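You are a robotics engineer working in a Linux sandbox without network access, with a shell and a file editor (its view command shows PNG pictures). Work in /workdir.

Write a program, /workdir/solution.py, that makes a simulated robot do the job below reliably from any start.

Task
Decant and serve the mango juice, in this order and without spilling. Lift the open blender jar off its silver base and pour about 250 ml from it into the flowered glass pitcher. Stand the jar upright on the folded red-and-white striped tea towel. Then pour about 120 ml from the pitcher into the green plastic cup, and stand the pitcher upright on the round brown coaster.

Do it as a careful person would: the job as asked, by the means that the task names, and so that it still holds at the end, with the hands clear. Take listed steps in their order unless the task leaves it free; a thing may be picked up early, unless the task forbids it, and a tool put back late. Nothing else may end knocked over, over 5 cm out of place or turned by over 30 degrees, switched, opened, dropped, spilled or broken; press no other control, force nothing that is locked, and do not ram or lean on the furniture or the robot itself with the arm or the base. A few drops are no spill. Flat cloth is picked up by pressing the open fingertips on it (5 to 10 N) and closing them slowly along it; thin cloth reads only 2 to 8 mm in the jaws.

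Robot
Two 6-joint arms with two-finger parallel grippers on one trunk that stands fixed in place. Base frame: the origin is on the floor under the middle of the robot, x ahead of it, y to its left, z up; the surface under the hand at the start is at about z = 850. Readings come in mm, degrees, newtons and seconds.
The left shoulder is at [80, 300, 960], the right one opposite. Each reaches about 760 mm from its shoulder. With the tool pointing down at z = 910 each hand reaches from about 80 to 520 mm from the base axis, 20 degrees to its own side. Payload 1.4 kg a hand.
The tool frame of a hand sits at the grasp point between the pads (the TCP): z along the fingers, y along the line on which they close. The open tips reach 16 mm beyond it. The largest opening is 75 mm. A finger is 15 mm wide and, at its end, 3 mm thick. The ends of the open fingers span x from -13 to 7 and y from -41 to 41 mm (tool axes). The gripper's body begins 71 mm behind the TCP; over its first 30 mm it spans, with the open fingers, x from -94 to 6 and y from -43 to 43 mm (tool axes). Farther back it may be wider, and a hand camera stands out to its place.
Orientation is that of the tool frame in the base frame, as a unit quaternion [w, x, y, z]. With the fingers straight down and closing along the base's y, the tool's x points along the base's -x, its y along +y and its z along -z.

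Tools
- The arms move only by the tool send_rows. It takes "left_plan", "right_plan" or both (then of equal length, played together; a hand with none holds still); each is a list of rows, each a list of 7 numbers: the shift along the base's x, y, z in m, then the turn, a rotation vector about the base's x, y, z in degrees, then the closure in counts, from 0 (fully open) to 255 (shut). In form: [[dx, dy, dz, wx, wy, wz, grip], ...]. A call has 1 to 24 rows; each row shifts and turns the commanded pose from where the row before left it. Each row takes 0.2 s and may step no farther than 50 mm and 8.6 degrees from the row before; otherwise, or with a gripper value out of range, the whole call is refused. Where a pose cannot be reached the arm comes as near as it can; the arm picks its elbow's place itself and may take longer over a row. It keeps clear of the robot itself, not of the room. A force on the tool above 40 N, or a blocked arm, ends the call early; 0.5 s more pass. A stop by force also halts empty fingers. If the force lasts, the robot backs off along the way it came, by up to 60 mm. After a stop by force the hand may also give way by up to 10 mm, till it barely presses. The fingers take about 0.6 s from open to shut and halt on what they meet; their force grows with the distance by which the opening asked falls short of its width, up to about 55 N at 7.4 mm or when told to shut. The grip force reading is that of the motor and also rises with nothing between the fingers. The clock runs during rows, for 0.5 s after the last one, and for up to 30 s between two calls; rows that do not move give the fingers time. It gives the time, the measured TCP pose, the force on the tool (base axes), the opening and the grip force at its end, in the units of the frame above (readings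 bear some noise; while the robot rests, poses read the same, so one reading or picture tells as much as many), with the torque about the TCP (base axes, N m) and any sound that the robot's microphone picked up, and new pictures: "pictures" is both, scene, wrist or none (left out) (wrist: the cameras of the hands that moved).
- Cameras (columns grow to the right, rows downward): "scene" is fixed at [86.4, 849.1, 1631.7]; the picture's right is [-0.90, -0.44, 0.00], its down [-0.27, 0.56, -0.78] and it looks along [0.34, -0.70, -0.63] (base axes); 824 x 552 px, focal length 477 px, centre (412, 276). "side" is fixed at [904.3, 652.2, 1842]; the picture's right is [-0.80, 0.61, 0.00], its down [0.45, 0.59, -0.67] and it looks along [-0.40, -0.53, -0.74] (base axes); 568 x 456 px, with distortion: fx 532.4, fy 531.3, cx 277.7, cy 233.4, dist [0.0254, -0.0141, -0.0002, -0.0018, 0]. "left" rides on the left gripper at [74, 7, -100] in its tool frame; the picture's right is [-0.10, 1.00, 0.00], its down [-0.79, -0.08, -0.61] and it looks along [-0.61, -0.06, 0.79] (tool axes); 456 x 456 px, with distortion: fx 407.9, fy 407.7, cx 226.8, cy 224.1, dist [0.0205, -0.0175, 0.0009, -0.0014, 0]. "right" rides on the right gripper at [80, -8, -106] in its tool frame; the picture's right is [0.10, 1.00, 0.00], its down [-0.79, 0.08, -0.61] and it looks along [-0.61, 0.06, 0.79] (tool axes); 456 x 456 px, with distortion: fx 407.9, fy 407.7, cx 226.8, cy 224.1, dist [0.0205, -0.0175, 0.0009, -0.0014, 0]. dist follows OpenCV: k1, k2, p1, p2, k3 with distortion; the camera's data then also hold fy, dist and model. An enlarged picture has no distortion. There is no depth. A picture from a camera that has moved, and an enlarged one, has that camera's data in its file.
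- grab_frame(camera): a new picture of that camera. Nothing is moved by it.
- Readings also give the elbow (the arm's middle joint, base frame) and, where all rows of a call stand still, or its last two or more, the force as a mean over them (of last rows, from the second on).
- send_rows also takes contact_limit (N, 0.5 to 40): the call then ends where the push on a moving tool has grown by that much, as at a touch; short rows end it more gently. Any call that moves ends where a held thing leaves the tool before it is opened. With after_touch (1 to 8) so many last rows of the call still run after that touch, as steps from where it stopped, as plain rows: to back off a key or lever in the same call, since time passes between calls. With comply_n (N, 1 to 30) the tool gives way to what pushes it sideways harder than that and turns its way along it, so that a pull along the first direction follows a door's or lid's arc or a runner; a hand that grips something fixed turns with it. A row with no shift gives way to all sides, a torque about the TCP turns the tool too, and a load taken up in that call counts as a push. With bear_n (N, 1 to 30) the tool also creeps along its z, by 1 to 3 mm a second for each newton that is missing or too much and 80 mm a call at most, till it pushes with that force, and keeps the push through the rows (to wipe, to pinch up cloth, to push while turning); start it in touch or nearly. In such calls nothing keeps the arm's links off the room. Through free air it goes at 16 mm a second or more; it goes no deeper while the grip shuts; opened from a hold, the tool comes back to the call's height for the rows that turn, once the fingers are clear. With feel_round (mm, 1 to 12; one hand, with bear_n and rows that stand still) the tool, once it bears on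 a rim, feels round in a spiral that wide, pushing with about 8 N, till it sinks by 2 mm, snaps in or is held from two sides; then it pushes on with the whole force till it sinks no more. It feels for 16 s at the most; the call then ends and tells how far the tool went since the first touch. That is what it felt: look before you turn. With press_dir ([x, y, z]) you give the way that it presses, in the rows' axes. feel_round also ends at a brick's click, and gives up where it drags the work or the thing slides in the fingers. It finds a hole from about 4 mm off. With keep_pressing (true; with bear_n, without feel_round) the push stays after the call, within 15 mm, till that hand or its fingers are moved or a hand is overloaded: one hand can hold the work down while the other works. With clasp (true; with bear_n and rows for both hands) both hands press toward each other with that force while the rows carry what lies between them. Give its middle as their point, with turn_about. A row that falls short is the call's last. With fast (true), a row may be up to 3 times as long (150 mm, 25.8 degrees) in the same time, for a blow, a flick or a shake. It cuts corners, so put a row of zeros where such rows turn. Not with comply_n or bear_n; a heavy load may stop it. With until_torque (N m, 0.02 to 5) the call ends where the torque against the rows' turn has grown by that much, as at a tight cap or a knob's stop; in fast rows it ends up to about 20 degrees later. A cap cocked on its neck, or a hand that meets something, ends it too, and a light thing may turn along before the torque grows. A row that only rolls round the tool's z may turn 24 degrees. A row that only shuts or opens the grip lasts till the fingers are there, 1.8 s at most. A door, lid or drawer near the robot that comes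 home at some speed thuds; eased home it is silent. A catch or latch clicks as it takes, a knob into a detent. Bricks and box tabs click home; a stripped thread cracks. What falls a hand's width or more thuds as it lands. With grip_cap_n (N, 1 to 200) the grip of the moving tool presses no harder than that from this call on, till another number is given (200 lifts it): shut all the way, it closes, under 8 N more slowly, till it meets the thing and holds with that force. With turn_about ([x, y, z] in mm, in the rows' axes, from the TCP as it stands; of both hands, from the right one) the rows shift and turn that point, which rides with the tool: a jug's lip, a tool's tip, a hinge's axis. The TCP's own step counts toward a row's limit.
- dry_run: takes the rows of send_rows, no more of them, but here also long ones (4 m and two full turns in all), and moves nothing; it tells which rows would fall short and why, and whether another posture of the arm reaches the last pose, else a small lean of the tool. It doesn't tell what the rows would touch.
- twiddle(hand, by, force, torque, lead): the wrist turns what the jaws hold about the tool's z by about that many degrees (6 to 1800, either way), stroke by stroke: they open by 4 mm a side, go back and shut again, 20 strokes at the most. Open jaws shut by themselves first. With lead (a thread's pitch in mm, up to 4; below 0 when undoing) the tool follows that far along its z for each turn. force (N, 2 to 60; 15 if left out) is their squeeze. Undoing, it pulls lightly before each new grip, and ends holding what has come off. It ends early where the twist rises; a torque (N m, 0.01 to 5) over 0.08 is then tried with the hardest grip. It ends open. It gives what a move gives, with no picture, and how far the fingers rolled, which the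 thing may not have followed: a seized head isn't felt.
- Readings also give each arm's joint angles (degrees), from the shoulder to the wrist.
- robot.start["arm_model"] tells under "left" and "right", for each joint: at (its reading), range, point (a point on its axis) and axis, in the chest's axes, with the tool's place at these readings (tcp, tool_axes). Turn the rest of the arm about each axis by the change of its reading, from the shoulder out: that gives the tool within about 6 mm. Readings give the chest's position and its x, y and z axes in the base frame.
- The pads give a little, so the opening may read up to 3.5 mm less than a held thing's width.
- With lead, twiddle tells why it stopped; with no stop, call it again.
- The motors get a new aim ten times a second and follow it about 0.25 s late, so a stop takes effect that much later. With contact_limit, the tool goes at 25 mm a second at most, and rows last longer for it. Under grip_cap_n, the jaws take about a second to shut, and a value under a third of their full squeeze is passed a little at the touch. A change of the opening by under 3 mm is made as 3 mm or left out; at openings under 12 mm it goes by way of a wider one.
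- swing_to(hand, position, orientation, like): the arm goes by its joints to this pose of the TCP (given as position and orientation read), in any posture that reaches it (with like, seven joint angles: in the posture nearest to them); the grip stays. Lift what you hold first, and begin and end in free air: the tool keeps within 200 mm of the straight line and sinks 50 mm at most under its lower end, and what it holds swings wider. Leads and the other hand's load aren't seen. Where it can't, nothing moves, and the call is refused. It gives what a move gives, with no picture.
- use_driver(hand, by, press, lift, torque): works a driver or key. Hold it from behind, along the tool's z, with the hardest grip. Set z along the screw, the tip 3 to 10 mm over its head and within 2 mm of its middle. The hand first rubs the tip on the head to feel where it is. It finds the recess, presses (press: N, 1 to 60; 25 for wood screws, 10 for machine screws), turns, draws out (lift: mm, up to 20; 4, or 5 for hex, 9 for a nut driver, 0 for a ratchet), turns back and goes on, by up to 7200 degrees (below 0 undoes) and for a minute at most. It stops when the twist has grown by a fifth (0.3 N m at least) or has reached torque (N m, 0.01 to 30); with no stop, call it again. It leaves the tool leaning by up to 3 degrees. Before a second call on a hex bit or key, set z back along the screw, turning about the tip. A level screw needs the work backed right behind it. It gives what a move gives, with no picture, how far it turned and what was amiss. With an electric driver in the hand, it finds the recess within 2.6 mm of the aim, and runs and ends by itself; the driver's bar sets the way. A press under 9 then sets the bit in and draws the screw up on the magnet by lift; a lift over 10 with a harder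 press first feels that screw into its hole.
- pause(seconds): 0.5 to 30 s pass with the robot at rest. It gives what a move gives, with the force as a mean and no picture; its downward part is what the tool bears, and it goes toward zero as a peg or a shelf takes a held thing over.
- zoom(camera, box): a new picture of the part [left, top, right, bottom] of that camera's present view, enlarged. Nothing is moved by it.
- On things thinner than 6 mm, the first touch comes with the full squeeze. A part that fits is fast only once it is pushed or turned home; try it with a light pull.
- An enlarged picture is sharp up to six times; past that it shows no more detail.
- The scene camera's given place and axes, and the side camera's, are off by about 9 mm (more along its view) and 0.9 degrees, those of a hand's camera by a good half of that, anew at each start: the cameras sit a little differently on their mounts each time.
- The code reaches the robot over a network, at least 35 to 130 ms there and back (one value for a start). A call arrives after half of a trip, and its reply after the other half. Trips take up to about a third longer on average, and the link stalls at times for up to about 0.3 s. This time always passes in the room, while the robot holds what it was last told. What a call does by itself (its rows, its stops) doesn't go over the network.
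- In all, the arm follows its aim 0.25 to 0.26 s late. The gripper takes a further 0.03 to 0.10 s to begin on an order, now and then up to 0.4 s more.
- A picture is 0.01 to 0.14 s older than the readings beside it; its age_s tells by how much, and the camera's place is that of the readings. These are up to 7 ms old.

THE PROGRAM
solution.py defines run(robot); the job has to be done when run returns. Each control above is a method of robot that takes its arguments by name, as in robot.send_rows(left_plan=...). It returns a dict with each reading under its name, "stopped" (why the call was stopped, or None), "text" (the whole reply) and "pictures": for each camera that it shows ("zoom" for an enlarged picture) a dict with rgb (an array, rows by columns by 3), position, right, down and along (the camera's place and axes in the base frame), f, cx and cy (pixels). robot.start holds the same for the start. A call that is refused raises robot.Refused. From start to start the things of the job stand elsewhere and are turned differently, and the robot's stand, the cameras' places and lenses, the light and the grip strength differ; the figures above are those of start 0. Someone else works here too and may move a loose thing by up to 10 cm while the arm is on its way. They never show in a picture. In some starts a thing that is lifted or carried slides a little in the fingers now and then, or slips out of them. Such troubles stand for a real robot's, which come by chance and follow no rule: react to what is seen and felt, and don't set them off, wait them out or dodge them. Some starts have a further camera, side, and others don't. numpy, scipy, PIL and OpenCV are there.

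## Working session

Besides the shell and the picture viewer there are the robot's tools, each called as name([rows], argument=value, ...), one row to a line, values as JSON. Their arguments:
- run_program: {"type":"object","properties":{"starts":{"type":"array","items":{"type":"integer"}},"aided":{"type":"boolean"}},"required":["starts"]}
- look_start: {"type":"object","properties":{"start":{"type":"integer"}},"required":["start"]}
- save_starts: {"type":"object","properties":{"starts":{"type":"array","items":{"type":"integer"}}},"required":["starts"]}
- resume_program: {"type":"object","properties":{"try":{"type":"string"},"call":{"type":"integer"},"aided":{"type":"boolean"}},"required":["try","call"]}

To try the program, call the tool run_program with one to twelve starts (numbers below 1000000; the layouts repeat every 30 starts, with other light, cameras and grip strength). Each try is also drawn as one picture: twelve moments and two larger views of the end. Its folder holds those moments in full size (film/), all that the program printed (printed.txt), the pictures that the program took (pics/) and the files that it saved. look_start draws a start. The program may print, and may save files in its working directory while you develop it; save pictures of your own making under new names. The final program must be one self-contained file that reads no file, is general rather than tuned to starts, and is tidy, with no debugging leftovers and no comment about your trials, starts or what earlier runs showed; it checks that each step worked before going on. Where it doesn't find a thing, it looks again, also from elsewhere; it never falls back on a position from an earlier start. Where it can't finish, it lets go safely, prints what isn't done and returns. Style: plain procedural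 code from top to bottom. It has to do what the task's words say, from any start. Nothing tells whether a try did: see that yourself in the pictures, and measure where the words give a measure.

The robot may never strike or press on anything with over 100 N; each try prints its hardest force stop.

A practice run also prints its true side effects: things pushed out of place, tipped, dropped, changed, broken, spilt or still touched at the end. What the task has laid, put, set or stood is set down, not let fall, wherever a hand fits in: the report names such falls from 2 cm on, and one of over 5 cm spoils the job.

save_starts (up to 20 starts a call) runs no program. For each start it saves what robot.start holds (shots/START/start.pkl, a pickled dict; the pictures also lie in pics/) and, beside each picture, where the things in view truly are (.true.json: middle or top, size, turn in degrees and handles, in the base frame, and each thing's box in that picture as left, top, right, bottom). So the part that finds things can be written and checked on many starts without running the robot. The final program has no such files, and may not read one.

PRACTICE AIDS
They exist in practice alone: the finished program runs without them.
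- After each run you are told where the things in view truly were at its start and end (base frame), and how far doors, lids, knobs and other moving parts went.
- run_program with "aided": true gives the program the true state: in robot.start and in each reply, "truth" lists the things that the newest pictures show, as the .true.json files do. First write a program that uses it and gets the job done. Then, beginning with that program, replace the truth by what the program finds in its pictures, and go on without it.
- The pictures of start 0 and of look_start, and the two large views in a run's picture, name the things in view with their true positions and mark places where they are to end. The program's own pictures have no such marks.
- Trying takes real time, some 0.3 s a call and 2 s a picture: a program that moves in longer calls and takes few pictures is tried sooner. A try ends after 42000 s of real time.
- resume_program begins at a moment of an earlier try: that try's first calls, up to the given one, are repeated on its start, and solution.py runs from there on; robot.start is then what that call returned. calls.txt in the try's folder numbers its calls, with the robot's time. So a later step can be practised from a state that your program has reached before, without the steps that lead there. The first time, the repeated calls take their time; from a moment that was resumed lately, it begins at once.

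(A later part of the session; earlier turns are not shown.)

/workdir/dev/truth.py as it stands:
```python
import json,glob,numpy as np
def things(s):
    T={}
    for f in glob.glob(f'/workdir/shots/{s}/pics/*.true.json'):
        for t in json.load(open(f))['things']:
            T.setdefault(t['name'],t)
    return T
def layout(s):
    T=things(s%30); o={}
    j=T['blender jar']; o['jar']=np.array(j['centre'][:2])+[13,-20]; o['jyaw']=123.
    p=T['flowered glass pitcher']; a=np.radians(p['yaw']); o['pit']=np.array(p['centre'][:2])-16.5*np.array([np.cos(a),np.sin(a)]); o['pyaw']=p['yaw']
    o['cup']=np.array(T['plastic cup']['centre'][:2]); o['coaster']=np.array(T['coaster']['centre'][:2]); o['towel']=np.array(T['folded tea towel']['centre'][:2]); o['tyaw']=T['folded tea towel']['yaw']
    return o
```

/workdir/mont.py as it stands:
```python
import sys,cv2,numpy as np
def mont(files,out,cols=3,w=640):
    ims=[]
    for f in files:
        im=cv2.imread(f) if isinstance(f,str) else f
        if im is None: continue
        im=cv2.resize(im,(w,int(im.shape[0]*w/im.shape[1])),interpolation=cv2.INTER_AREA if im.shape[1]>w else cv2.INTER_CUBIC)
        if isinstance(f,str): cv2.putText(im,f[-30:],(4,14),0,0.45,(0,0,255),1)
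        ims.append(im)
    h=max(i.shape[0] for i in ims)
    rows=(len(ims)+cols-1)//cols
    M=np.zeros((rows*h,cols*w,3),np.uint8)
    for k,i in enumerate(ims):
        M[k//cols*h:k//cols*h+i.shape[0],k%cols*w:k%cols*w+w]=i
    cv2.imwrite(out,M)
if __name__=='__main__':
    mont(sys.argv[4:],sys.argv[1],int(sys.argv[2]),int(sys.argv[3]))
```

```bash
cd /workdir && cut -c1-170 runs/025_start30/out.txt
```

```text
[6 t9] > survey
[32 t42]    cand jar [(63, 786, 153)]
[32 t42]    cand cup [(137, 528, -166)]
[32 t42]    cand pitcher [(84, 551, 106)]
[32 t42]    cand towel [(13, 455, 456)]
[32 t42]    cand coaster [(68, 362, 131)]
[64 t129]    cand towel [(26, 453, 461)]
[69 t141]    handle jar True 122 [ 785.  153. 1000.]
[69 t141]    level jar scene L75.9 c0.38 lo33 el50 V351
[69 t141]    level jar side L74.0 c0.62 lo33 el52 V335
[69 t141]    level jar left L78.7 c0.60 lo33 el42 V375
[74 t149]    handle pitcher True 6 [551. 104. 850.]
[77 t157]    cand glass [(98, 623, -301), (92, 634, -178), (68, 641, -421), (56, 652, -552), (11, 543, -157), (9, 587, -744)]
[77 t157] > pick_up jar pitcher towel
[79 t157]  > find_again pitcher
[79 t157]     cand pitcher [(41, 555, 102)]
[79 t157]     handle pitcher True 5 [554. 102. 850.]
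[79 t157]    see pitcher  sc29 si24  d0/0.5  
[81 t157]    see cup  sc23 si27  d0/0.0  
[83 t157]    see coaster  sc19 si18  d0/0.1  
[85 t157]    see towel  sc5 si4  d1/0.1  
[85 t157]  > shift_pitcher
[85 t157]   > reach_grasp left pitcher
[85 t157]    > approach left pitcher
[89 t177]     > find_again pitcher
[89 t177]        cand pitcher [(44, 554, 102)]
[89 t177]        handle pitcher True 5 [554. 102. 850.]
[89 t177]       see pitcher  sc29 si25 le18  d1/0.3  
[95 t182]      see pitcher  le3 sc30 si10  d0/0.1  
[97 t184]    > find_again pitcher
[97 t184]       cand pitcher []
[97 t184]    < find_again False
[97 t184]      see pitcher  le3 UNSEEN d0/0.0  
[98 t185]   < reach_grasp False
[98 t185]   > inspect pitcher left
[102 t189]      see pitcher  sc29 si11 le22  d0/0.0  
[102 t189]  > shift_pitcher
[102 t189]   > reach_grasp left pitcher
[102 t189]    > approach left pitcher
[105 t194]       see pitcher  sc32 si11  d0/0.0  
[113 t201]      see pitcher  le3 sc30 si12  d0/0.0  
[118 t205]    > find_again pitcher
[118 t205]       cand pitcher []
[118 t205]    < find_again False
[118 t205]      see pitcher  le2 UNSEEN d0/0.0  
[119 t207]   < reach_grasp False
[119 t207]   > inspect pitcher left
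[123 t211]      see pitcher  sc33 si11 le23  d0/0.0  
[123 t211]  > shift_pitcher
[123 t211]   > reach_grasp left pitcher
[123 t211]    > approach left pitcher
[127 t215]     > find_again pitcher
[127 t215]        cand pitcher [(44, 554, 102)]
[127 t215]        handle pitcher True 5 [554. 102. 850.]
[127 t215]       see pitcher  sc33 si26 le18  d0/0.3  
[135 t222]    > find_again pitcher
[135 t222]       cand pitcher [(41, 554, 102)]
[135 t222]       handle pitcher True 5 [554. 102. 850.]
[135 t222]      see pitcher  le2 sc30 si3  d0/0.2  
[140 t228]    > find_again pitcher
[140 t228]       cand pitcher []
[140 t228]    < find_again False
[140 t228]      see pitcher  le2 UNSEEN d0/0.0  
[141 t229]   < reach_grasp False
[141 t229]   > inspect pitcher left
[145 t233]      see pitcher  sc32 si13 le24  d0/0.1  
[145 t233]  > shift_pitcher
[145 t233]   > reach_grasp left pitcher
[145 t233]    > approach left pitcher
[149 t237]       see pitcher  sc32 si14 le6  d0/0.0  
[157 t244]    > find_again pitcher
[157 t244]       cand pitcher [(41, 554, 102)]
[157 t244]       handle pitcher True 5 [554. 102. 850.]
[157 t244]      see pitcher  le2 sc29 si2  d0/0.2  
[159 t247]    > find_again pitcher
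[159 t247]       cand pitcher []
[159 t247]    < find_again False
[159 t247]      see pitcher  le2 UNSEEN d0/0.0  
[160 t248]   < reach_grasp False
[160 t248]   > inspect pitcher left
[164 t252]      see pitcher  sc32 si10 le24  d0/0.1  
[164 t252]  > inspect jar left
[168 t256]     see jar  sc29 si29 le39  d0/0.2  
[168 t256]  > reach_grasp left jar
[168 t256]   > approach left jar
[171 t262]      see jar  sc28 si30  d0/0.0  
[177 t267]     see jar  le11 sc28 si27  d0/0.0  
[182 t271]     see jar  le15  d0/0.0  
[188 t278]     see jar  le13  d0/0.0  
[190 t280]     see jar  le15  d0/0.0  
[194 t284]  > grip_and_lift left jar 22.0
[196 t286]     see jar held le11  d3/0.6  tilt 0.5 w11.8 slid [0, 1, 0]
[201 t293]   > check_hold left
[204 t293]      see jar held le11 sc26 si33  d7/1.9  tilt 0.8 w11.8 slid [0, 2, -1]
[204 t293] > pour jar pitcher 250.0
[204 t293]  > approach left pitcher
[208 t298]     see pitcher  sc25 si10 le0  d0/0.0  
[208 t298]     see jar held sc42 si40 le6  d46/12.4 BIG tilt 12.2 w11.8 slid [12, 2, -1]
[208 t298]  < approach False
[208 t298] < pour False
[208 t298] > pour jar pitcher 250.0
[208 t298]  > approach left pitcher
[209 t302]  > watch_pour left pitcher 120.0
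[214 t307]    see pitcher  le0 ri29 sc25 si31  d0/0.0  
[214 t307]    see jar held le8 ri43 sc52 si34  d5/0.8  tilt 11.3 w11.8 slid [12, 2, -1]
[219 t312]    see pitcher  le0 ri29 sc27 si30  d0/0.1  
[219 t312]    see jar held le8 ri52 sc22 si39  d2/0.8  tilt 39.7 w11.8 slid [12, 1, 0]
[224 t316]    see pitcher  le0 ri26 sc24 si30  d0/0.0  
[224 t316]    see jar held le8 ri44 sc19 si33  d2/1.8  tilt 55.6 w11.8 slid [10, 2, 0]
[224 t316]  > pour_once left pitcher 120.0 180.0
[233 t330]    see pitcher  le0 ri21 sc18 si24  d0/0.0  
[233 t330]    see jar held le9 ri46 sc18 si32  d4/1.1  tilt 56.7 w11.8 slid [11, 2, 0]
[236 t330]    level pitcher right L16.6 c0.55 lo5 el33 V137
[236 t330]    level pitcher scene L16.2 c0.72 lo5 el52 V132
[236 t330]    level pitcher side L15.8 c0.90 lo5 el51 V126
[236 t330]    POURED pitcher model 182 -> 140 back 64 sd 8 left 218
[236 t330]  > pour_once left pitcher 120.0 110.4
[245 t345]    see pitcher  le0 ri23 sc24 si22  d0/0.0  
[245 t345]    see jar held le8 ri41 sc18 si33  d3/1.1  tilt 58.0 w11.6 slid [12, 1, -1]
[248 t345]    level pitcher right L26.4 c0.58 lo5 el33 V263
[248 t345]    level pitcher scene L25.9 c0.61 lo5 el52 V256
[248 t345]    level pitcher side L25.0 c0.82 lo5 el51 V245
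[248 t345]    POURED pitcher model 252 -> 256 back 61 sd 7 left 102
[249 t353]  > check_hold left
[253 t353]     see jar held le9 sc44 si34 ri42  d5/1.0  tilt 10.7 w11.8 slid [11, 1, -1]
[253 t353] > stand jar towel
[254 t358]  > approach left towel
[258 t360]   > find_again towel
[258 t360]      cand towel [(11, 458, 456)]
[258 t360]   < find_again False
[258 t360]     see towel  sc5 si-11 le0  d0/0.1  
[258 t360]     see jar held sc46 si38 le8  d1/0.2  tilt 9.5 w11.8 slid [12, 1, -1]
[265 t371]    see towel  le0 ri13 sc5 si0  d0/0.1  
[265 t371]    see jar held le8 ri35 sc54 si37  d3/0.8  tilt 5.6 w11.8 slid [12, 1, 0]
[270 t375]    see jar held le7 ri34 sc50 si32  d5/0.3  tilt 5.9 w11.8 slid [12, 1, 0]
[270 t375]    see towel  le0 ri14 sc7 si-0  d0/0.1  
[278 t381]    see jar held le7 ri20 sc47 si32  d3/0.6  tilt 7.1 w11.8 slid [12, 0, 0]
[278 t381]    see towel  le0 ri11 sc10 si-0  d0/0.1  
[278 t381]  > let_go left
[289 t399]    see jar  le8 ri26 sc40 si35  d7/2.8  
[289 t399]  > find_again towel
[289 t399]     cand towel [(12, 462, 447)]
[289 t399]  < find_again False
[289 t399]  > find_again towel
[289 t399]     cand towel [(12, 461, 447)]
[289 t399]  < find_again False
[289 t399]    see towel  le0 ri4 sc6 si-2  d0/0.1  
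[292 t413] > pick_up pitcher cup coaster
[294 t413]    see pitcher  sc30 si26  d0/0.0  
[296 t413]    see cup  sc22 si30  d0/0.0  
[298 t413]    see coaster  sc19 si19  d0/0.1  
[298 t413]  > shift_pitcher
[298 t413]   > reach_grasp left pitcher
[298 t413]    > approach left pitcher
[302 t418]       see pitcher  sc26 si28 le6  d0/0.0  
[310 t425]      see pitcher  le2 sc29 si18  d0/0.0  
[314 t429]    > find_again pitcher
[314 t429]       cand pitcher []
[314 t429]    < find_again False
[314 t429]      see pitcher  le3 UNSEEN d0/0.0  
[315 t430]   < reach_grasp False
[315 t430]   > inspect pitcher left
[319 t433]      see pitcher  sc29 si26 le16  d0/0.0  
[319 t433]  > shift_pitcher
[319 t433]   > reach_grasp left pitcher
[319 t433]    > approach left pitcher
[323 t437]       see pitcher  sc29 si20 le1  d0/0.0  
[331 t444]      see pitcher  le3 sc27 si18  d0/0.0  
[333 t446]    > find_again pitcher
[333 t446]       cand pitcher []
[333 t446]    < find_again False
[333 t446]      see pitcher  le2 UNSEEN d0/0.0  
[334 t447]   < reach_grasp False
[334 t447]   > inspect pitcher left
[338 t450]      see pitcher  sc27 si25 le7  d0/0.0  
[338 t450]  > shift_pitcher
[338 t450]   > reach_grasp left pitcher
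[338 t450]    > approach left pitcher
[342 t454]       see pitcher  sc28 si22 le13  d0/0.0  
[349 t459]      see pitcher  le2 sc28 si18  d0/0.0  
[351 t461]    > find_again pitcher
[351 t461]       cand pitcher []
[351 t461]    < find_again False
[351 t461]      see pitcher  le2 UNSEEN d0/0.0  
[352 t462]   < reach_grasp False
[352 t462]   > inspect pitcher left
[356 t465]      see pitcher  sc24 si26 le15  d0/0.0  
[356 t465]  <! pick_up GiveUp('the handle of the pitcher is out of reach')
[357 t469] cpu 86 real 1616 pics 189 {'jar': 102, 'pitcher': 256, 'cup': 0}
```

```bash
cd /workdir && cut -c1-170 runs/025_start31/out.txt | sed -n '14,400p'; grep -A22 "> shift_p" runs/013_start0/out.txt | head -60 | cut -c1-150
```

```text
[47 t81]    see pitcher  sc-13 si37  d0/0.3  
[49 t81]  > find_again cup
[49 t81]     cand cup [(41, 485, -520)]
[49 t81]    see cup  sc22 si23  d1/0.1  
[51 t81]  > find_again coaster
[51 t81]     cand coaster []
[51 t81]  < find_again False
[51 t81]    see coaster  sc0 si-10 UNSEEN d0/0.0  
[53 t81]  > find_again towel
[53 t81]     cand towel [(40, 431, 126)]
[53 t81]    see towel  sc15 si-17  d42/1.4 BIG 
[53 t81]  > shift_pitcher
[53 t81]   > reach_grasp right pitcher
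[53 t81]    > approach right pitcher
[57 t93]       see pitcher  sc-13 si34 ri1  d0/0.1  
[62 t97]    > find_again pitcher
[62 t97]       cand pitcher [(35, 434, -316)]
[62 t97]       handle pitcher False 69 [ 429. -323.  850.]
[62 t97]      see pitcher  ri3 sc3 si9  d12/62.3 BIG 
[63 t100]   < reach_grasp False
[63 t100]   > inspect pitcher right
[67 t103]    > find_again pitcher
[67 t103]       cand pitcher [(57, 436, -313)]
[67 t103]       handle pitcher False 6 [ 436. -313.  850.]
[67 t103]      see pitcher  sc5 si3 ri32  d13/62.1 BIG 
[67 t103]  > shift_pitcher
[67 t103]   > reach_grasp right pitcher
[67 t103]    > approach right pitcher
[75 t113]    > find_again pitcher
[75 t113]       cand pitcher [(35, 434, -316)]
[75 t113]       handle pitcher True 7 [ 436. -312.  850.]
[75 t113]      see pitcher  ri5 sc6 si-5  d1/0.4  
[79 t117]      see pitcher  ri6  d0/0.1  
[85 t124]      see pitcher  ri7  d0/0.0  
[87 t126]      see pitcher  ri8  d0/0.0  
[89 t128]   > grip_and_lift right pitcher 14
[91 t130]    > find_in_jaws pitcher 15.5
[91 t130]    < find_in_jaws False
[91 t130]      see pitcher held ri6  d5/1.8  tilt 1.3 w7.0 slid [1, -1, 3]
[96 t138]    > check_hold right
[99 t138]       see pitcher held ri8 sc12 si26  d18/7.7 BIG tilt 4.2 w6.7 slid [-1, 0, 10]
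[101 t148]   > check_hold right
[104 t148]      see pitcher held ri5 sc21 si25  d5/1.6  tilt 1.6 w6.7 slid [-1, 0, 8]
[104 t148]   > let_go right
[110 t159]   > inspect pitcher right
[114 t162]    > find_again pitcher
[114 t162]       cand pitcher [(54, 442, -316)]
[114 t162]       handle pitcher True -52 [ 439. -321.  847.]
[114 t162]      see pitcher  sc24 si21 ri-6  d8/0.5  
[114 t162]  > inspect jar right
[118 t167]   > find_again jar
[118 t167]      cand jar [(35, 789, -157)]
[118 t167]      handle jar True 123 [ 792. -155. 1002.]
[118 t167]     see jar  sc-21 si23 ri-0  d4/0.7  
[118 t167]  > reach_grasp right jar
[118 t167]   > approach right jar
[122 t170]      see jar  sc-27 si24 ri32  d0/0.0  
[127 t176]     see jar  ri17 sc-21 si21  d0/0.0  
[132 t181]     see jar  ri17  d0/0.0  
[137 t187]     see jar  ri18  d0/0.0  
[139 t190]     see jar  ri18  d0/0.0  
[140 t191]  > grip_and_lift right jar 22.0
[142 t192]   > find_in_jaws jar 19.8
[142 t192]   < find_in_jaws False
[142 t192]     see jar held ri10  d6/1.8  tilt 0.7 w11.5 slid [1, 0, 2]
[147 t202]   > check_hold right
[150 t202]      see jar held ri13 sc25 si16  d18/1.5 BIG tilt 1.8 w11.8 slid [1, 2, 1]
[150 t202] > pour jar pitcher 250.0
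[150 t202]  > approach right pitcher
[154 t208]   > find_again pitcher
[154 t208]      cand pitcher [(46, 442, -314)]
[154 t208]      handle pitcher True -52 [ 443. -315.  846.]
[154 t208]     see pitcher  sc28 si20 ri5  d6/0.4  
[154 t208]     see jar held sc46 si47 ri11  d9/1.4  tilt 1.5 w11.8 slid [-1, 2, 1]
[155 t213]  > watch_pour right pitcher 120.0
[160 t218]  > find_again pitcher
[160 t218]     cand pitcher [(58, 442, -316)]
[160 t218]     handle pitcher True -54 [ 443. -316.  847.]
[160 t218]    see pitcher  ri0 le10 sc21 si0  d2/1.3  
[160 t218]    see jar held ri12 le22 sc29 si45  d4/1.4  tilt 2.4 w11.8 slid [-1, 2, 2]
[165 t225]    see pitcher  ri0 le27 sc21 si23  d0/0.2  
[165 t225]    see jar held ri12 le18 sc17 si15  d3/1.8  tilt 40.7 w11.5 slid [-1, 1, 1]
[172 t231]    see pitcher  ri0 le25 sc23 si23  d0/0.1  
[172 t231]    see jar held ri7 le31 sc16 si17  d2/0.7  tilt 56.9 w11.5 slid [-1, 0, 2]
[172 t231]  > pour_once right pitcher 120.0 180.0
[181 t246]    see pitcher  ri0 le23 sc23 si21  d0/0.1  
[181 t246]    see jar held ri10 le28 sc19 si3  d14/2.1 BIG tilt 57.4 w11.5 slid [1, -1, 1]
[184 t246]    level pitcher left L20.7 c0.92 lo5 el32 V189
[184 t246]    level pitcher scene L15.4 c0.50 lo5 el52 V122
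[184 t246]    level pitcher side L18.5 c0.26 lo5 el59 V161
[184 t246]    POURED pitcher model 182 -> 169 back 35 sd 9 left 119
[184 t246]  > pour_once right pitcher 120.0 81.4
[193 t263]    see pitcher  ri0 le21 sc27 si24  d0/0.0  
[193 t263]    see jar held ri4 le32 sc22 si13  d6/4.4  tilt 60.5 w11.5 slid [-3, -3, 2]
[196 t263]    level pitcher left L31.3 c0.91 lo5 el32 V327
[196 t263]    level pitcher scene L24.8 c0.46 lo5 el52 V242
[196 t263]    level pitcher side L15.7 c0.18 lo5 el59 V125
[196 t263]    POURED pitcher model 243 -> 243 back 36 sd 12 left 44
[198 t272]  > check_hold right
[202 t272]     see jar held ri12 sc35 si41 le18  d11/4.7  tilt 3.1 w11.5 slid [0, 2, 2]
[202 t272] > stand jar towel
[203 t278]  > approach right towel
[207 t281]   > find_again towel
[207 t281]      cand towel [(6, 435, 125)]
[207 t281]   < find_again False
[207 t281]     see towel  sc-5 si-9 ri0 UNSEEN d0/0.0  
[207 t281]     see jar held sc37 si32 ri12  d5/0.8  tilt 2.2 w11.5 slid [0, 1, 2]
[213 t290]  > find_again towel
[213 t290]     cand towel [(8, 433, 126)]
[213 t290]  < find_again False
[213 t290]    see towel  ri0 le-24 sc-15 si-7 UNSEEN d0/0.0  
[213 t290]    see jar held ri12 le18 sc26 si47  d4/0.5  tilt 1.7 w11.5 slid [0, 1, 3]
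[213 t290]  > inspect towel
[217 t294]   > find_again towel
[217 t294]      cand towel [(33, 447, 132)]
[217 t294]     see towel  sc-8 si-7 le24  d23/0.4 BIG 
[218 t300] < stand False
[218 t300] > stand jar towel
[218 t300]  > approach right towel
[224 t305]    see towel  ri0 le-2 sc-17 si6  d0/0.1  
[224 t305]    see jar held ri12 le20 sc34 si44  d3/0.4  tilt 2.1 w11.5 slid [-1, 1, 2]
[230 t310]    see jar held ri10 le23 sc23 si46  d3/0.3  tilt 0.6 w11.5 slid [-1, 1, 2]
[230 t310]    see towel  ri0 le-8 sc-10 si7  d0/0.1  
[236 t315]    see jar held ri11 le25 sc-22 si40  d1/0.7  tilt 0.2 w11.5 slid [0, 1, 3]
[236 t315]    see towel  ri0 le-5 sc-9 si7  d0/0.0  
[236 t315]  > let_go right
[246 t330]    see jar  ri17 le28 sc-26 si47  d2/0.3  
[246 t330]    see towel  ri0 le-6 sc-13 si8  d0/0.1  
[249 t343] > pick_up pitcher cup coaster
[251 t343]    see pitcher  sc8 si24  d0/0.0  
[253 t343]    see cup  sc26 si21  d1/0.1  
[255 t343]  > find_again coaster
[255 t343]     cand coaster []
[255 t343]  < find_again False
[255 t343]    see coaster  sc-10 si-9 UNSEEN d0/0.0  
[255 t343]  > inspect pitcher right
[259 t348]     see pitcher  sc4 si25 ri15  d0/0.0  
[259 t348]  > reach_grasp right pitcher
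[259 t348]   > approach right pitcher
[263 t353]      see pitcher  sc-3 si13 ri0  d0/0.0  
[269 t358]     see pitcher  ri13 sc0 si20  d0/0.0  
[271 t360]     see pitcher  ri15  d0/0.0  
[274 t364]     see pitcher  ri16  d0/0.0  
[279 t369]     see pitcher  ri13  d0/0.0  
[283 t373]  > grip_and_lift right pitcher 22.0
[285 t375]     see pitcher held ri11  d4/1.3  tilt 1.5 w15.9 slid [1, 2, 0]
[290 t383]   > check_hold right
[293 t383]      see pitcher held ri9 sc-12 si12  d9/2.8  tilt 3.5 w15.9 slid [3, 0, 0]
[293 t383] > raise_clear right
[294 t388]  > check_hold right
[297 t388]     see pitcher held ri10 sc5 si10  d1/0.6  tilt 3.8 w15.9 slid [3, -1, 0]
[297 t388] > pour pitcher cup 120.0
[297 t388]  > approach right cup
[301 t391]     see cup  sc6 si4 ri0  d0/0.0  
[301 t391]     see pitcher held sc-1 si20 ri11  d0/0.4  tilt 3.0 w15.9 slid [3, -1, 0]
[302 t395]  > watch_pour right cup -90.0
[308 t404]    see cup  ri0 le32 sc-9 si-0  d1/0.0  
[308 t404]    see pitcher held ri13 le21 sc-0 si11  d1/0.6  tilt 2.2 w15.9 slid [2, -1, 1]
[309 t410]  GRIP right 14.8 49.7
[314 t411]    see cup  ri0 le34 sc-7 si-0  d0/0.0  
[314 t411]    see pitcher held ri10 le7 sc-0 si19  d15/5.6 BIG tilt 42.9 w14.8 slid [4, 4, 3]
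[319 t415]    see cup  ri0 le34 sc-1 si-4  d0/0.0  
[319 t415]    see pitcher held ri9 le5 sc-3 si12  d0/0.3  tilt 66.6 w14.8 slid [4, 4, 3]
[319 t415]  > pour_once right cup -90.0 86.4
[328 t429]    see cup  ri0 le32 sc1 si-2  d0/0.0  
[328 t429]    see pitcher held ri8 le7 sc-8 si10  d4/0.5  tilt 66.8 w14.8 slid [4, 4, 3]
[330 t429]    level cup left L63.1 c0.72 lo44 el48 V157
[330 t429]    POURED cup model 104 -> 152 back 16 sd 5 left 91
[332 t438]  > check_hold right
[336 t438]     see pitcher held ri11 sc2 si6 le20  d21/5.9 BIG tilt 6.8 w15.2 slid [7, 0, 2]
[336 t438] > stand pitcher coaster
[338 t448]  > approach right coaster
[343 t455]   > find_again coaster
[343 t455]      cand coaster [(5, 409, -128)]
[343 t455]   < find_again False
[343 t455]     see coaster  sc-11 si0 ri0 UNSEEN d0/0.0  
[343 t455]     see pitcher held sc4 si19 ri14  d5/2.0  tilt 2.3 w15.2 slid [7, -2, 2]
[349 t463]  > find_again coaster
[349 t463]     cand coaster [(42, 425, -121)]
[349 t463]    see coaster  ri0 le12 sc-7 si0  d15/0.0 BIG 
[349 t463]    see pitcher held ri14 le12 sc-4 si11  d5/1.1  tilt 0.4 w15.2 slid [7, -1, 2]
[355 t469]    see pitcher held ri15 le20 sc-5 si16  d1/0.7  tilt 0.6 w15.2 slid [8, -2, 2]
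[355 t469]    see coaster  ri0 le10 sc-4 si7  d0/0.0  
[360 t472]    see pitcher held ri15 le17 sc13 si16  d3/0.3  tilt 0.6 w15.2 slid [8, -2, 2]
[360 t472]  > find_again coaster
[360 t472]     cand coaster []
[360 t472]  < find_again False
[360 t472]    see coaster  ri0 le-7 sc-3 si-6 UNSEEN d0/0.0  
[360 t472]  > let_go right
[370 t487]  > find_again pitcher
[370 t487]     cand pitcher [(25, 423, -121)]
[370 t487]     handle pitcher True -89 [ 425. -119.  858.]
[370 t487]    see pitcher  ri20 le11 sc10 si11  d5/0.2  
[370 t487]  > find_again coaster
[370 t487]     cand coaster []
[370 t487]  < find_again False
[370 t487]    see coaster  ri0 le-8 sc-1 si-6 UNSEEN d0/0.0  
[373 t500] cpu 87 real 2148 pics 204 {'jar': 44, 'pitcher': 91, 'cup': 152}
[52 t79]  > shift_pitcher
[52 t79]   > reach_grasp left pitcher
[52 t79]    > approach left pitcher
[56 t96]       see pitcher  sc22 si25 le6  d0/0.1  
[64 t103]      see pitcher  le4 sc19 si20  d0/0.0  
[68 t107]      see pitcher  le5  d0/0.0  
[72 t112]      see pitcher  le8  d0/0.0  
[77 t116]      see pitcher  le9  d0/0.0  
[81 t120]   > grip_and_lift left pitcher 14
[83 t122]      see pitcher held le7  d5/0.5  tilt 0.8 w7.3
[91 t130]      see pitcher held le6 sc30 si25  d14/4.6 BIG tilt 2.4 w7.0
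[94 t137]     see pitcher held le5  d5/0.8  tilt 1.5 w7.0
[94 t137]   > let_go left
[100 t148]   > inspect pitcher left
[104 t152]      see pitcher  sc15 si34 le15  d2/2.6  
[104 t152]  > inspect jar left
[108 t156]     see jar  sc14 si34 le34  d0/0.1  
[108 t156]  > reach_grasp left jar
[108 t156]   > approach left jar
[112 t160]      see jar  sc39 si34 le8  d0/0.1  
[120 t168]     see jar  le14 sc32 si31  d1/0.0  
[123 t171]     see jar  le15  d0/0.0  
[126 t174]     see jar  le17  d0/0.0  
```

```bash
cd /workdir && cut -c1-170 runs/025_start57/out.txt; cat dev/lg.py
```

```text
[6 t9] > survey
[32 t44]    cand jar [(38, 790, 243)]
[32 t44]    cand cup [(103, 396, -124)]
[32 t44]    cand pitcher [(50, 597, 58)]
[32 t44]    cand towel [(39, 402, 499)]
[32 t44]    cand coaster [(68, 375, 259)]
[37 t61]    handle jar True 123 [ 779.  248. 1000.]
[37 t61]    level jar scene L72.2 c0.48 lo33 el47 V320
[37 t61]    level jar side L139.0 c0.07 lo138 el34 V918
[37 t61]    level jar left L73.9 c0.57 lo33 el41 V335
[42 t67]    handle pitcher False -62 [596.  60. 850.]
[47 t77]    handle pitcher True -173 [595.  59. 850.]
[50 t86]    cand glass [(97, 617, -204), (77, 627, -83), (67, 633, -326), (36, 643, -455), (15, 378, -98), (4, 789, -447)]
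[50 t86] > pick_up jar pitcher towel
[52 t86]    see pitcher  sc33 si-11  d0/0.1  
[54 t86]    see cup  sc31 si25  d0/0.0  
[56 t86]    see coaster  sc20 si19  d0/0.1  
[58 t86]    see towel  sc24 si25  d0/0.1  
[58 t86]  > inspect jar left
[62 t103]     see jar  sc36 si11 le26  d1/0.0  
[62 t103]  > reach_grasp left jar
[62 t103]   > approach left jar
[66 t107]      see jar  sc36 si32 le8  d0/0.1  
[72 t112]     see jar  le15 sc32 si30  d0/0.1  
[77 t116]     see jar  le16  d0/0.0  
[83 t123]     see jar  le11  d0/0.1  
[86 t126]     see jar  le7  d0/0.0  
[90 t130]  > grip_and_lift left jar 22.0
[92 t132]   > find_in_jaws jar 18.3
[92 t132]   < find_in_jaws False
[92 t132]     see jar held le8  d3/1.1  tilt 0.4 w14.5 slid [0, 3, 1]
[93 t135]   GRIP left 13.8 52.6
[97 t141]   > check_hold left
[100 t141]      see jar held le6 sc24 si34  d20/6.5 BIG tilt 4.8 w13.6 slid [1, 7, 2]
[100 t141] > pour jar pitcher 250.0
[100 t141]  > approach left pitcher
[101 t146]   STOP time_s: 146.0
left_position: [579.3, 332.2, 1110.8]
left_orientation: [0.557, -0.149, 0.787, 0.219]
left_force: [2.2, 0.2, -9.5]
left_moment: [0.97, -0.09, 0.05]
left_gripper_width: 13.6
left_grip_force: 52.9
left_joint angles: [7.6, 13.4, 0.0, 88.2, 9.3, 127.8, 2.6]
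left_elbow: [140.8, 289.1, 1217.
[104 t150]   STOP time_s: 150.0
left_position: [574.6, 332.3, 1086.1]
left_orientation: [0.53, -0.135, 0.806, 0.225]
left_force: [0.9, 0.4, -8.4]
left_mean force: [2.59, -0.33, -11.48]
left_moment: [0.88, -0.12, -0.05]
left_gripper_width: 13.6
left_grip_force: 53.3
left_joint angles: [7.5, 14.1, 0.0, 90.1, 10.7, 127.
[108 t155]   <! approach Stopped('the left arm was stopped in row 13 (left hand): the arm was blocked; the commanded pose is now the measured one')
[108 t155]  <! pour Stopped('the left arm was stopped in row 13 (left hand): the arm was blocked; the commanded pose is now the measured one')
[108 t155] > pour jar pitcher 250.0
[108 t155]  > approach left pitcher
[109 t157]  > watch_pour left pitcher 112.5
[114 t162]    see pitcher  le0 ri20 sc-2 si-4  d0/0.1  
[114 t162]    see jar held le7 ri30 sc29 si17  d4/0.5  tilt 6.9 w13.6 slid [0, 7, 3]
[120 t168]    see pitcher  le0 ri23 sc1 si-0  d0/0.0  
[120 t168]    see jar held le6 ri45 sc44 si15  d2/0.5  tilt 42.4 w13.6 slid [0, 7, 3]
[125 t172]    see pitcher  le0 ri25 sc-3 si10  d0/0.0  
[125 t172]    see jar held le7 ri38 sc41 si6  d1/0.3  tilt 55.7 w13.6 slid [0, 7, 3]
[125 t172]  > pour_once left pitcher 112.5 180.0
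[134 t186]    see pitcher  le0 ri25 sc0 si6  d0/0.0  
[134 t186]    see jar held le7 ri34 sc42 si16  d2/0.4  tilt 58.2 w13.6 slid [0, 8, 3]
[137 t186]    level pitcher right L18.9 c0.76 lo5 el35 V166
[137 t186]    level pitcher scene L6.0 c0.00 lo173 el49 V10
[137 t186]    level pitcher side L19.1 c0.60 lo5 el39 V169
[137 t186]    POURED pitcher model 168 -> 168 back 23 sd 8 left 161
[137 t186]  > pour_once left pitcher 112.5 82.2
[146 t200]    see pitcher  le0 ri23 sc3 si8  d0/0.0  
[146 t200]    see jar held le7 ri34 sc40 si19  d1/0.2  tilt 60.6 w13.6 slid [0, 8, 3]
[149 t200]    level pitcher right L26.1 c0.75 lo5 el35 V259
[149 t200]    level pitcher scene L6.0 c0.00 lo173 el49 V10
[149 t200]    level pitcher side L25.8 c0.59 lo5 el39 V255
[149 t200]    POURED pitcher model 255 -> 257 back 21 sd 8 left 72
[150 t207]  > check_hold left
[154 t207]     see jar held le7 sc29 si21 ri19  d2/0.9  tilt 7.6 w13.6 slid [0, 8, 3]
[154 t207] > stand jar towel
[155 t213]  > approach left towel
[159 t216]     see towel  sc18 si8 le0  d0/0.0  
[159 t216]     see jar held sc29 si28 le6  d4/6.0 BIG tilt 7.2 w13.6 slid [6, 10, 4]
[166 t228]    see towel  le0 ri12 sc9 si14  d0/0.1  
[166 t228]    see jar held le7 ri18 sc21 si14  d21/7.3 BIG tilt 1.3 w13.6 slid [0, 7, 1]
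[173 t234]    see jar held le3 ri46 sc23 si21  d6/2.7  tilt 2.5 w13.6 slid [3, 8, 1]
[173 t234]    see towel  le0 ri9 sc6 si7  d0/0.0  
[178 t238]    see jar held le5 ri41 sc20 si15  d9/3.0  tilt 2.9 w13.6 slid [1, 6, 2]
[178 t238]    see towel  le0 ri8 sc5 si6  d0/0.0  
[178 t238]  > let_go left
[188 t250]  > find_again jar
[188 t250]     cand jar [(36, 400, 502)]
[188 t250]     handle jar True 113 [398. 505. 871.]
[188 t250]    see jar  le16 ri25 sc4 si22  d7/0.5  
[188 t250]  > find_again towel
[188 t250]     cand towel []
[188 t250]  < find_again False
[188 t250]    see towel  le0 ri4 sc4 si-4  d0/0.0  
[191 t266] > pick_up pitcher cup coaster
[193 t266]    see pitcher  sc31 si-17  d0/0.0  
[195 t266]    see cup  sc29 si23  d0/0.0  
[197 t266]    see coaster  sc20 si20  d0/0.1  
[197 t266]  > inspect pitcher left
[201 t272]     see pitcher  sc27 si5 le11  d0/0.1  
[201 t272]  > reach_grasp left pitcher
[201 t272]   > approach left pitcher
[205 t276]      see pitcher  sc11 si-18 le15  d0/0.0  
[213 t284]     see pitcher  le16 sc21 si-6  d0/0.1  
[216 t287]     see pitcher  le15  d0/0.0  
[221 t293]     see pitcher  le15  d0/0.0  
[223 t294]     see pitcher  le14  d0/0.0  
[224 t296]  > grip_and_lift left pitcher 22.0
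[226 t297]     see pitcher held le14  d1/1.0  tilt 0.7 w15.6 slid [-1, 2, 0]
[231 t305]   > check_hold left
[234 t305]      see pitcher held le11 sc15 si-0  d23/7.0 BIG tilt 4.1 w15.6 slid [4, -3, 0]
[234 t305] > raise_clear left
[235 t309]  > check_hold left
[238 t309]     see pitcher held le12 sc17 si1  d8/0.8  tilt 3.1 w15.6 slid [3, -2, 0]
[238 t309] > pour pitcher cup 120.0
[238 t309]  > approach left cup
[242 t313]     see cup  sc10 si27 le0  d0/0.0  
[242 t313]     see pitcher held sc25 si9 le16  d4/0.7  tilt 2.1 w15.6 slid [3, -2, 0]
[243 t317]  > watch_pour left cup -172.5
[248 t322]    see cup  le0 ri27 sc33 si7  d0/0.0  
[248 t322]    see pitcher held le10 ri4 sc23 si1  d1/0.1  tilt 1.1 w15.6 slid [3, -2, 0]
[249 t328]  GRIP left 14.5 52.4
[256 t331]    see cup  le0 ri27 sc34 si23  d0/0.0  
[256 t331]    see pitcher held le8 ri0 sc12 si10  d21/7.9 BIG tilt 40.2 w14.5 slid [4, 5, 3]
[261 t336]    see cup  le0 ri27 sc32 si26  d0/0.0  
[261 t336]    see pitcher held le4 ri5 sc7 si1  d7/1.0  tilt 66.9 w14.5 slid [5, 5, 2]
[261 t336]  > pour_once left cup -172.5 86.4
[270 t349]    see cup  le0 ri29 sc33 si26  d0/0.0  
[270 t349]    see pitcher held le5 ri5 sc7 si5  d3/1.0  tilt 65.7 w14.5 slid [6, 5, 2]
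[273 t349]    level cup right L42.7 c0.36 lo42 el50 V97
[273 t349]    level cup scene L51.3 c0.16 lo45 el45 V121
[273 t349]    level cup side L61.2 c0.08 lo54 el40 V151
[273 t349]    POURED cup model 92 -> 92 back 64 sd 16 left 164
[275 t358]  > check_hold left
[279 t358]     see pitcher held le10 sc29 si3 ri4  d21/6.1 BIG tilt 7.0 w14.5 slid [6, -1, 3]
[279 t358]  > seek_level pitcher cup
[284 t367]     level cup right L40.1 c0.42 lo20 el59 V90
[284 t367]     level cup scene L71.5 c0.11 lo45 el45 V184
[284 t367]     POURED cup model 92 -> 90 back 66 sd 7 left 166
[284 t367] < pour False
[284 t367] > pour pitcher cup 120.0
[285 t372]  > approach left cup
[286 t374]  > watch_pour left cup -172.5
[291 t379]    see cup  le0 ri29 sc34 si7  d0/0.0  
[291 t379]    see pitcher held le12 ri5 sc26 si3  d2/0.3  tilt 6.4 w14.5 slid [6, -1, 2]
[292 t385]  GRIP left 13.8 52.7
[298 t387]    see cup  le0 ri29 sc34 si22  d0/0.0  
[298 t387]    see pitcher held le12 ri3 sc15 si7  d13/4.3 BIG tilt 44.6 w13.8 slid [6, 3, 3]
[304 t392]    see cup  le0 ri28 sc32 si24  d0/0.0  
[304 t392]  > find_in_jaws pitcher 16.8
[304 t392]    see pitcher held le7 ri-5 sc-0 si5  d16/2.2 BIG tilt 70.5 w13.8 slid [6, 4, 5]
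[304 t392]  > pour_once left cup -172.5 29.8
[313 t410]    see cup  le0 ri27 sc32 si27  d0/0.0  
[313 t410]  > find_in_jaws pitcher 15.3
[313 t410]    see pitcher held le10 ri-4 sc-4 si3  d12/3.3 BIG tilt 65.7 w13.8 slid [4, 5, 3]
[316 t410]    level cup right L52.9 c0.70 lo24 el56 V126
[316 t410]    level cup scene L53.0 c0.94 lo45 el45 V126
[316 t410]    level cup side L53.4 c0.56 lo54 el40 V127
[316 t410]    POURED cup model 130 -> 127 back 69 sd 4 left 130
[318 t424]  > check_hold left
[322 t424]     see pitcher held le12 sc28 si1 ri4  d18/5.9 BIG tilt 4.7 w13.6 slid [5, -1, 2]
[322 t424] > stand pitcher coaster
[323 t430]  > approach left coaster
[327 t434]     see coaster  sc22 si13 le0  d0/0.0  
[327 t434]     see pitcher held sc26 si16 le11  d2/1.1  tilt 3.1 w13.6 slid [6, -1, 4]
[334 t444]    see coaster  le0 ri19 sc14 si24  d0/0.0  
[334 t444]    see pitcher held le16 ri8 sc25 si22  d12/2.0  tilt 1.1 w13.6 slid [6, -1, 2]
[342 t451]    see pitcher held le14 ri9 sc25 si15  d11/0.2  tilt 0.4 w13.6 slid [6, -1, 2]
[342 t451]    see coaster  le0 ri13 sc-2 si9  d0/0.0  
[349 t456]    see pitcher held le17 ri17 sc23 si16  d1/0.1  tilt 0.6 w13.6 slid [6, -1, 2]
[349 t456]  > find_again coaster
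[349 t456]     cand coaster []
[349 t456]  < find_again False
[349 t456]    see coaster  le0 ri-9 sc-8 si-7 UNSEEN d0/0.0  
[349 t456]  > let_go left
[353 t465]   GRIP left 11.5 52.7
[359 t472]    see pitcher  le23 ri15 sc23 si13  d5/0.5  
[359 t472]  > find_again coaster
[359 t472]     cand coaster []
[359 t472]  < find_again False
[359 t472]    see coaster  le0 ri-8 sc-6 si-7 UNSEEN d0/0.0  
[363 t489] cpu 81 real 2340 pics 199 {'jar': 72, 'pitcher': 130, 'cup': 127}
import pickle,glob,cv2,numpy as np,sys
sys.path.insert(0,'/workdir')
from mont import mont
def logof(d):
    L=pickle.load(open(glob.glob(f'/workdir/runs/{d}*')[0]+'/log.pkl','rb')); return L
def bgr(e): return cv2.imdecode(e['view']['png'],1)[:,:,::-1].copy()
def lab(e):
    im=bgr(e); cv2.putText(im,f"{e['call']} {e['camera']} {e['stack'][-3] if len(e['stack'])>2 else ''}",(5,22),0,.7,(0,0,255),2); return im
if __name__=='__main__':
    L=logof(sys.argv[1])['log']; Z=[e for e in L if e['m']=='zoom']
    if len(sys.argv)==2: print(' '.join(f"{e['call']}{e['camera'][:2]}" for e in Z))
    else:
        want=[int(a) for a in sys.argv[4:]]
        mont([lab(e) for e in Z if e['call'] in want],'/workdir/v/m.jpg',int(sys.argv[2]),int(sys.argv[3]))
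```

```bash
cd /workdir && head -14 runs/025_start31/out.txt | cut -c1-200; cat dev/replay.py; cat dev/calib.py; cat dev/track.py
```

```text
[6 t10] > survey
[32 t47]    cand jar [(52, 782, -152), (12, 803, -233)]
[32 t47]    cand cup [(78, 468, -519)]
[32 t47]    cand pitcher [(69, 428, -317)]
[32 t47]    cand towel [(27, 439, 133)]
[32 t47]    cand coaster [(32, 417, -127)]
[37 t68]    handle jar True 124 [ 786. -153. 1001.]
[37 t68]    level jar scene L171.4 c0.14 lo63 el37 V1231
[37 t68]    level jar side L69.5 c0.44 lo33 el48 V297
[37 t68]    level jar right L67.7 c0.59 lo33 el41 V281
[42 t73]    handle pitcher True 6 [ 430. -311.  850.]
[45 t81]    cand glass [(46, 632, -486), (38, 617, -606), (16, 636, -728), (8, 482, -525)]
[45 t81] > pick_up jar pitcher towel
[47 t81]    see pitcher  sc-13 si37  d0/0.3  
"run the vision over a logged run"
from fit import *
import truth as TR
class R0: pass
def start_of(d):
    k=int(d.split('start')[-1]); r=R0(); r.start=pickle.load(open(f'/workdir/shots/{k}/start.pkl','rb')); return k,r
def as_view(e):
    return dict(view_of(e),read=S['read'],widths={h:S[h]['width'] for h in HANDS})
def err(name,W):
    d=between(W,located(name)); 
    return d
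def survey_replay(d,cams=('scene','side','left','right'),verbose=True):
    k,r=start_of(d); begin(r); L=pickle.load(open(d+'/log.pkl','rb'))['log']; views=[]; done=set(); last={t['name']:t for t in TR.things(k).values()}; out=[]
    for i,e in enumerate(L):
        if 'survey' not in e['stack'] and 'raise_arms' not in e['stack']: break
        if e['m']!='zoom': take_readings(e['reply'])
        if e['m']=='zoom' and e['camera'] in cams or e.get('camera') in HANDS:
            v=as_view(e); c=e['camera']
            if c in HANDS and c not in done:
                f=fit_to(v,c,'fingers'); take_fit(f); done.add(c); out.append(f"{c[0]}{f['score']:.0f}/{size(between(S['pose'][c+' camera'],MOUNTS[d.split('/')[-1],c])[:3]-[-1.5,0,1.7]):.1f}")
            if c in cams and not (c not in HANDS and (v['f']<1.1*S['lens'][c]['f'] or 'inspect' in e['stack'])): views.append(v)
    for n in('towel','coaster','cup','jar','pitcher'):
        t=time.time(); c=candidates(n,views,WORKTOP)
        if not c: out.append(f'{n} NONE'); continue
        pin(n,c[0][1],views); m=find_handle(n,views) if n in HANDLE else 0
        e_=err(n,pose_of_truth(n,last[NAMES[n]])); out.append(f"{n[:3]} {c[0][0]:.0f}/{c[1][0] if len(c)>1 else 0:.0f} e{size(e_[:3]):.0f}"+(f" y{e_[5]:.0f} m{m:.0f}" if n in HANDLE else ''))
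    c=candidates('glass',views,WORKTOP); J=place(pose_of_truth('jar',last['blender jar']))[:2]; G_=J+np.array([(-155,-330),(-165,-450),(-150,-570),(-140,-700)])
    out.append('G '+' '.join(f"{s:.0f}{'abcd'[size(G_-p[:2]).argmin()] if size(G_-p[:2]).min()<25 else '!' }" for s,p in c))
    if verbose: print(k,' | '.join(out),flush=True)
    return L[i:],last
def job(a):
    t=time.time(); survey_replay(*a); return time.time()-t
if __name__=='__main__':
    from multiprocessing import Pool
    with Pool(2) as p: print(np.round(p.map(job,[(d,sys.argv[1].split(',')) for d in run_dirs(*sys.argv[2:])],1)))


VARIANT={86: 'cup', 489: 'cup', 969: 'pitcher', -156: 'pitcher', 996: 'jar', 1098: ''}

def dump(name,onto,up,last):
    hand=S['parent'][name]; held,planned=holding(hand)[1],S[hand]['grasp']; rest(OTHER[hand])
    P=POUR_PATH[name].copy(); P[-1,0]=last; POUR_PATH[name]=P; best=None
    for dx,dy in zip(*grid([0,60,120],[-120,-60,0,60,120])):
        m=top_of(onto)+[dx,dy,up]
        if gap(m[None]*[1,1,0]+900*UP,0.,standing('towel','coaster',name))<70: continue
        fr=pour_room(hand,name,held,planned,m,standing('towel','coaster'))
        if best is None or fr.max()>best[0]: best=(fr.max(),m,YAWS[fr.argmax()])
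    _,m,yaw=best; dprint('dump',best); HEIGHT['sink']=0; believe('sink',shift(*m),spread(1,1))
    travel(hand,pour_tools(name,m,yaw,0.,held,planned)); S['tilt']=0.
    tilt_to(hand,'sink',yaw,70,.6); S['juice'][name]=0; tilt_to(hand,'sink',yaw,last,.4); wait(5); dprint('tilt',tilt_of(located(name)))
    pictures([hand]+fixed_cameras(),name,margin=20)
_serve=serve
class Done(Exception): pass
def serve(name,into,onto,amount):
    v=VARIANT.get(int(round(S['robot'].start['pictures']['scene']['position'][0])),'')
    if v==name:
        for el in (20,35):
            V=close_look(free_hands(name)[0],name,el); recognised(name,V); juice_in(name,V)
        pick_up(name,into,onto); dump(name,onto,100,114 if name=='pitcher' else 102); raise Done
    _serve(name,into,onto,amount)
    for n in (name,into):
        for el in ((50,70) if n=='cup' else (20,35)):
            h=free_hands(n)[0]; move_to_look(h,outline_of(n),el,330,blockers(h,n)); V=pictures(fixed_cameras()+[h],n,margin=20); recognised(n,V); juice_in(n,V)
        rest(h)
    if v=='cup' and name=='pitcher':
        c=top_of('cup'); best=None
        for h in HANDS:
            for yaw in range(-120,121,15):
                for pitch in (30,45,60,75):
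                    d=turn('z',yaw)[:3,0]; T=shift(*(c+[0,0,-8]+np.array([-70,0,70])[:,None]*d).T)@pointing(yaw,pitch)
                    fr=min(room(h,joints_for(h,T),standing('cup')).min(),gap(c[None]*[1,1,0]+890*UP+d*np.array([[60],[110]]),40.,standing('cup'))/2.5)
                    if best is None or fr>best[0]: best=(fr,h,T)
        _,h,T=best; S[h]['opening']=0.; travel(h,shift(z=60)@T[0]); slide(h,T[:1],pace=.6); slide(h,T[1:],pace=.6); wait(5); pictures(fixed_cameras(),'cup')
_run0=run
def run(robot):
    try: _run0(robot)
    except Done: pass
"replay the tracking over the old aided logs"
from replay import *
def track(d,cams):
    L,last=survey_replay(d,cams,False); k=d.split('/')[-1]; out=[]; lev=[]
    believe('blender',upright([*place(located('jar'))[:2],850],0),standing_spread(5,5)); S['found'].append('blender')
    stage=0; onblender=True; prev=None
    for e in L:
        st=e['stack']
        if e['m']!='zoom':
            take_readings(e['reply']); holds={h:e['arms'][h]['holds'] for h in HANDS}
        else: holds={h:e['S'][h]['holds'] for h in HANDS}
        for h in HANDS:
            if holds[h] and not S[h]['holds']:
                n=holds[h]; doubt(n,spread(2.,2.)); hang(n,h); S[h]['holds']=n
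            elif S[h]['holds'] and not holds[h]:
                n=S[h]['holds']; T=located(n); z=850 if 'shift_pitcher' in st else top_of('towel' if n=='jar' else 'coaster')[2]
                believe(n,upright([*place(T)[:2],z],yaw_of(T)),standing_spread(10,8)); S[h]['holds']=None
                if 'stand' in st: stage+=1
        if e['m']!='zoom' or (e['camera'] not in cams and e['camera'] not in HANDS): continue
        tr={t['name']:t for t in e['reply'].get('truth') or []}; last.update(tr)
        n='pitcher' if 'shift_pitcher' in st or stage>=1 and not('stand' in st and stage==1 and not any(holds.values())) else 'jar'
        into,onto={'jar':('pitcher','towel'),'pitcher':('cup','coaster')}[n]
        names=[into,n] if 'pour' in st else [onto,n] if 'stand' in st else [n]
        if 'grip_and_lift' in st and prev is not None and prev['m']!='zoom': doubt(n,grip_spread(n,3,2))
        v=as_view(e); txt=f"{e['call']:3d} {e['camera']:5s} {[s for s in st if s in('inspect','reach_grasp','grip_and_lift','pour','stand')][-1]:13s}"
        for m in names:
            c0=np.trace(S['cov'][block(m),block(m)]); f=fit_to(v,m,m); ok=see(v,m)
            txt+=f" | {m[:3]} {f['score']:3.0f} {f['share']:.2f} {'ok' if ok else '--'}"
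            if ok and m in TINT and tilt_of(located(m))<20:
                l,c,lo,_=level_in(v,m); el=np.degrees(np.arcsin(unit(place(located(v['camera']+' camera'))-place(located(m))-l*UP)[2]))
                txt+=f" L{l:5.1f} c{c:.2f} lo{lo:.0f} el{el:.0f}"; lev.append((e['call'],e['camera'],m,l,c,lo,el,dict(e['S']['juice']),f['score'],tilt_of(located(m)),st,seen_from(v['camera']+' camera',m)[0],located(m),covered_in(v,m,size(place(located(m))-place(located(v['camera']+' camera'))))[::2,::2],S['lens'][v['camera']]['white']))
        if NAMES[n] in tr:
            W=pose_of_truth(n,tr[NAMES[n]]); E=located(n); dd=between(W,E); txt+=f" || rot {dd[3:]} tilt {tilt_of(W):.1f} {tilt_of(E)-tilt_of(W):+.1f}"
            if len(names)>1:
                o=names[0]; p=LIP[n] if 'pour' in st else 0*UP
                txt+=f" rel {(carry(E,[p])[0]-place(located(o)))-(carry(W,[p])[0]-place(pose_of_truth(o,last[NAMES[o]])))}"
        out.append(txt); prev=e
    open(f'/workdir/v/track_{k}.txt','w').write('\n'.join(out)+'\n'); pickle.dump(lev,open(f'/workdir/v/lev_{k}.pkl','wb'))
def job(a): track(*a)
if __name__=='__main__':
    from multiprocessing import Pool
    with Pool(2) as p: p.map(job,[(d,sys.argv[1].split(',')) for d in run_dirs(*sys.argv[2:])],1)
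```

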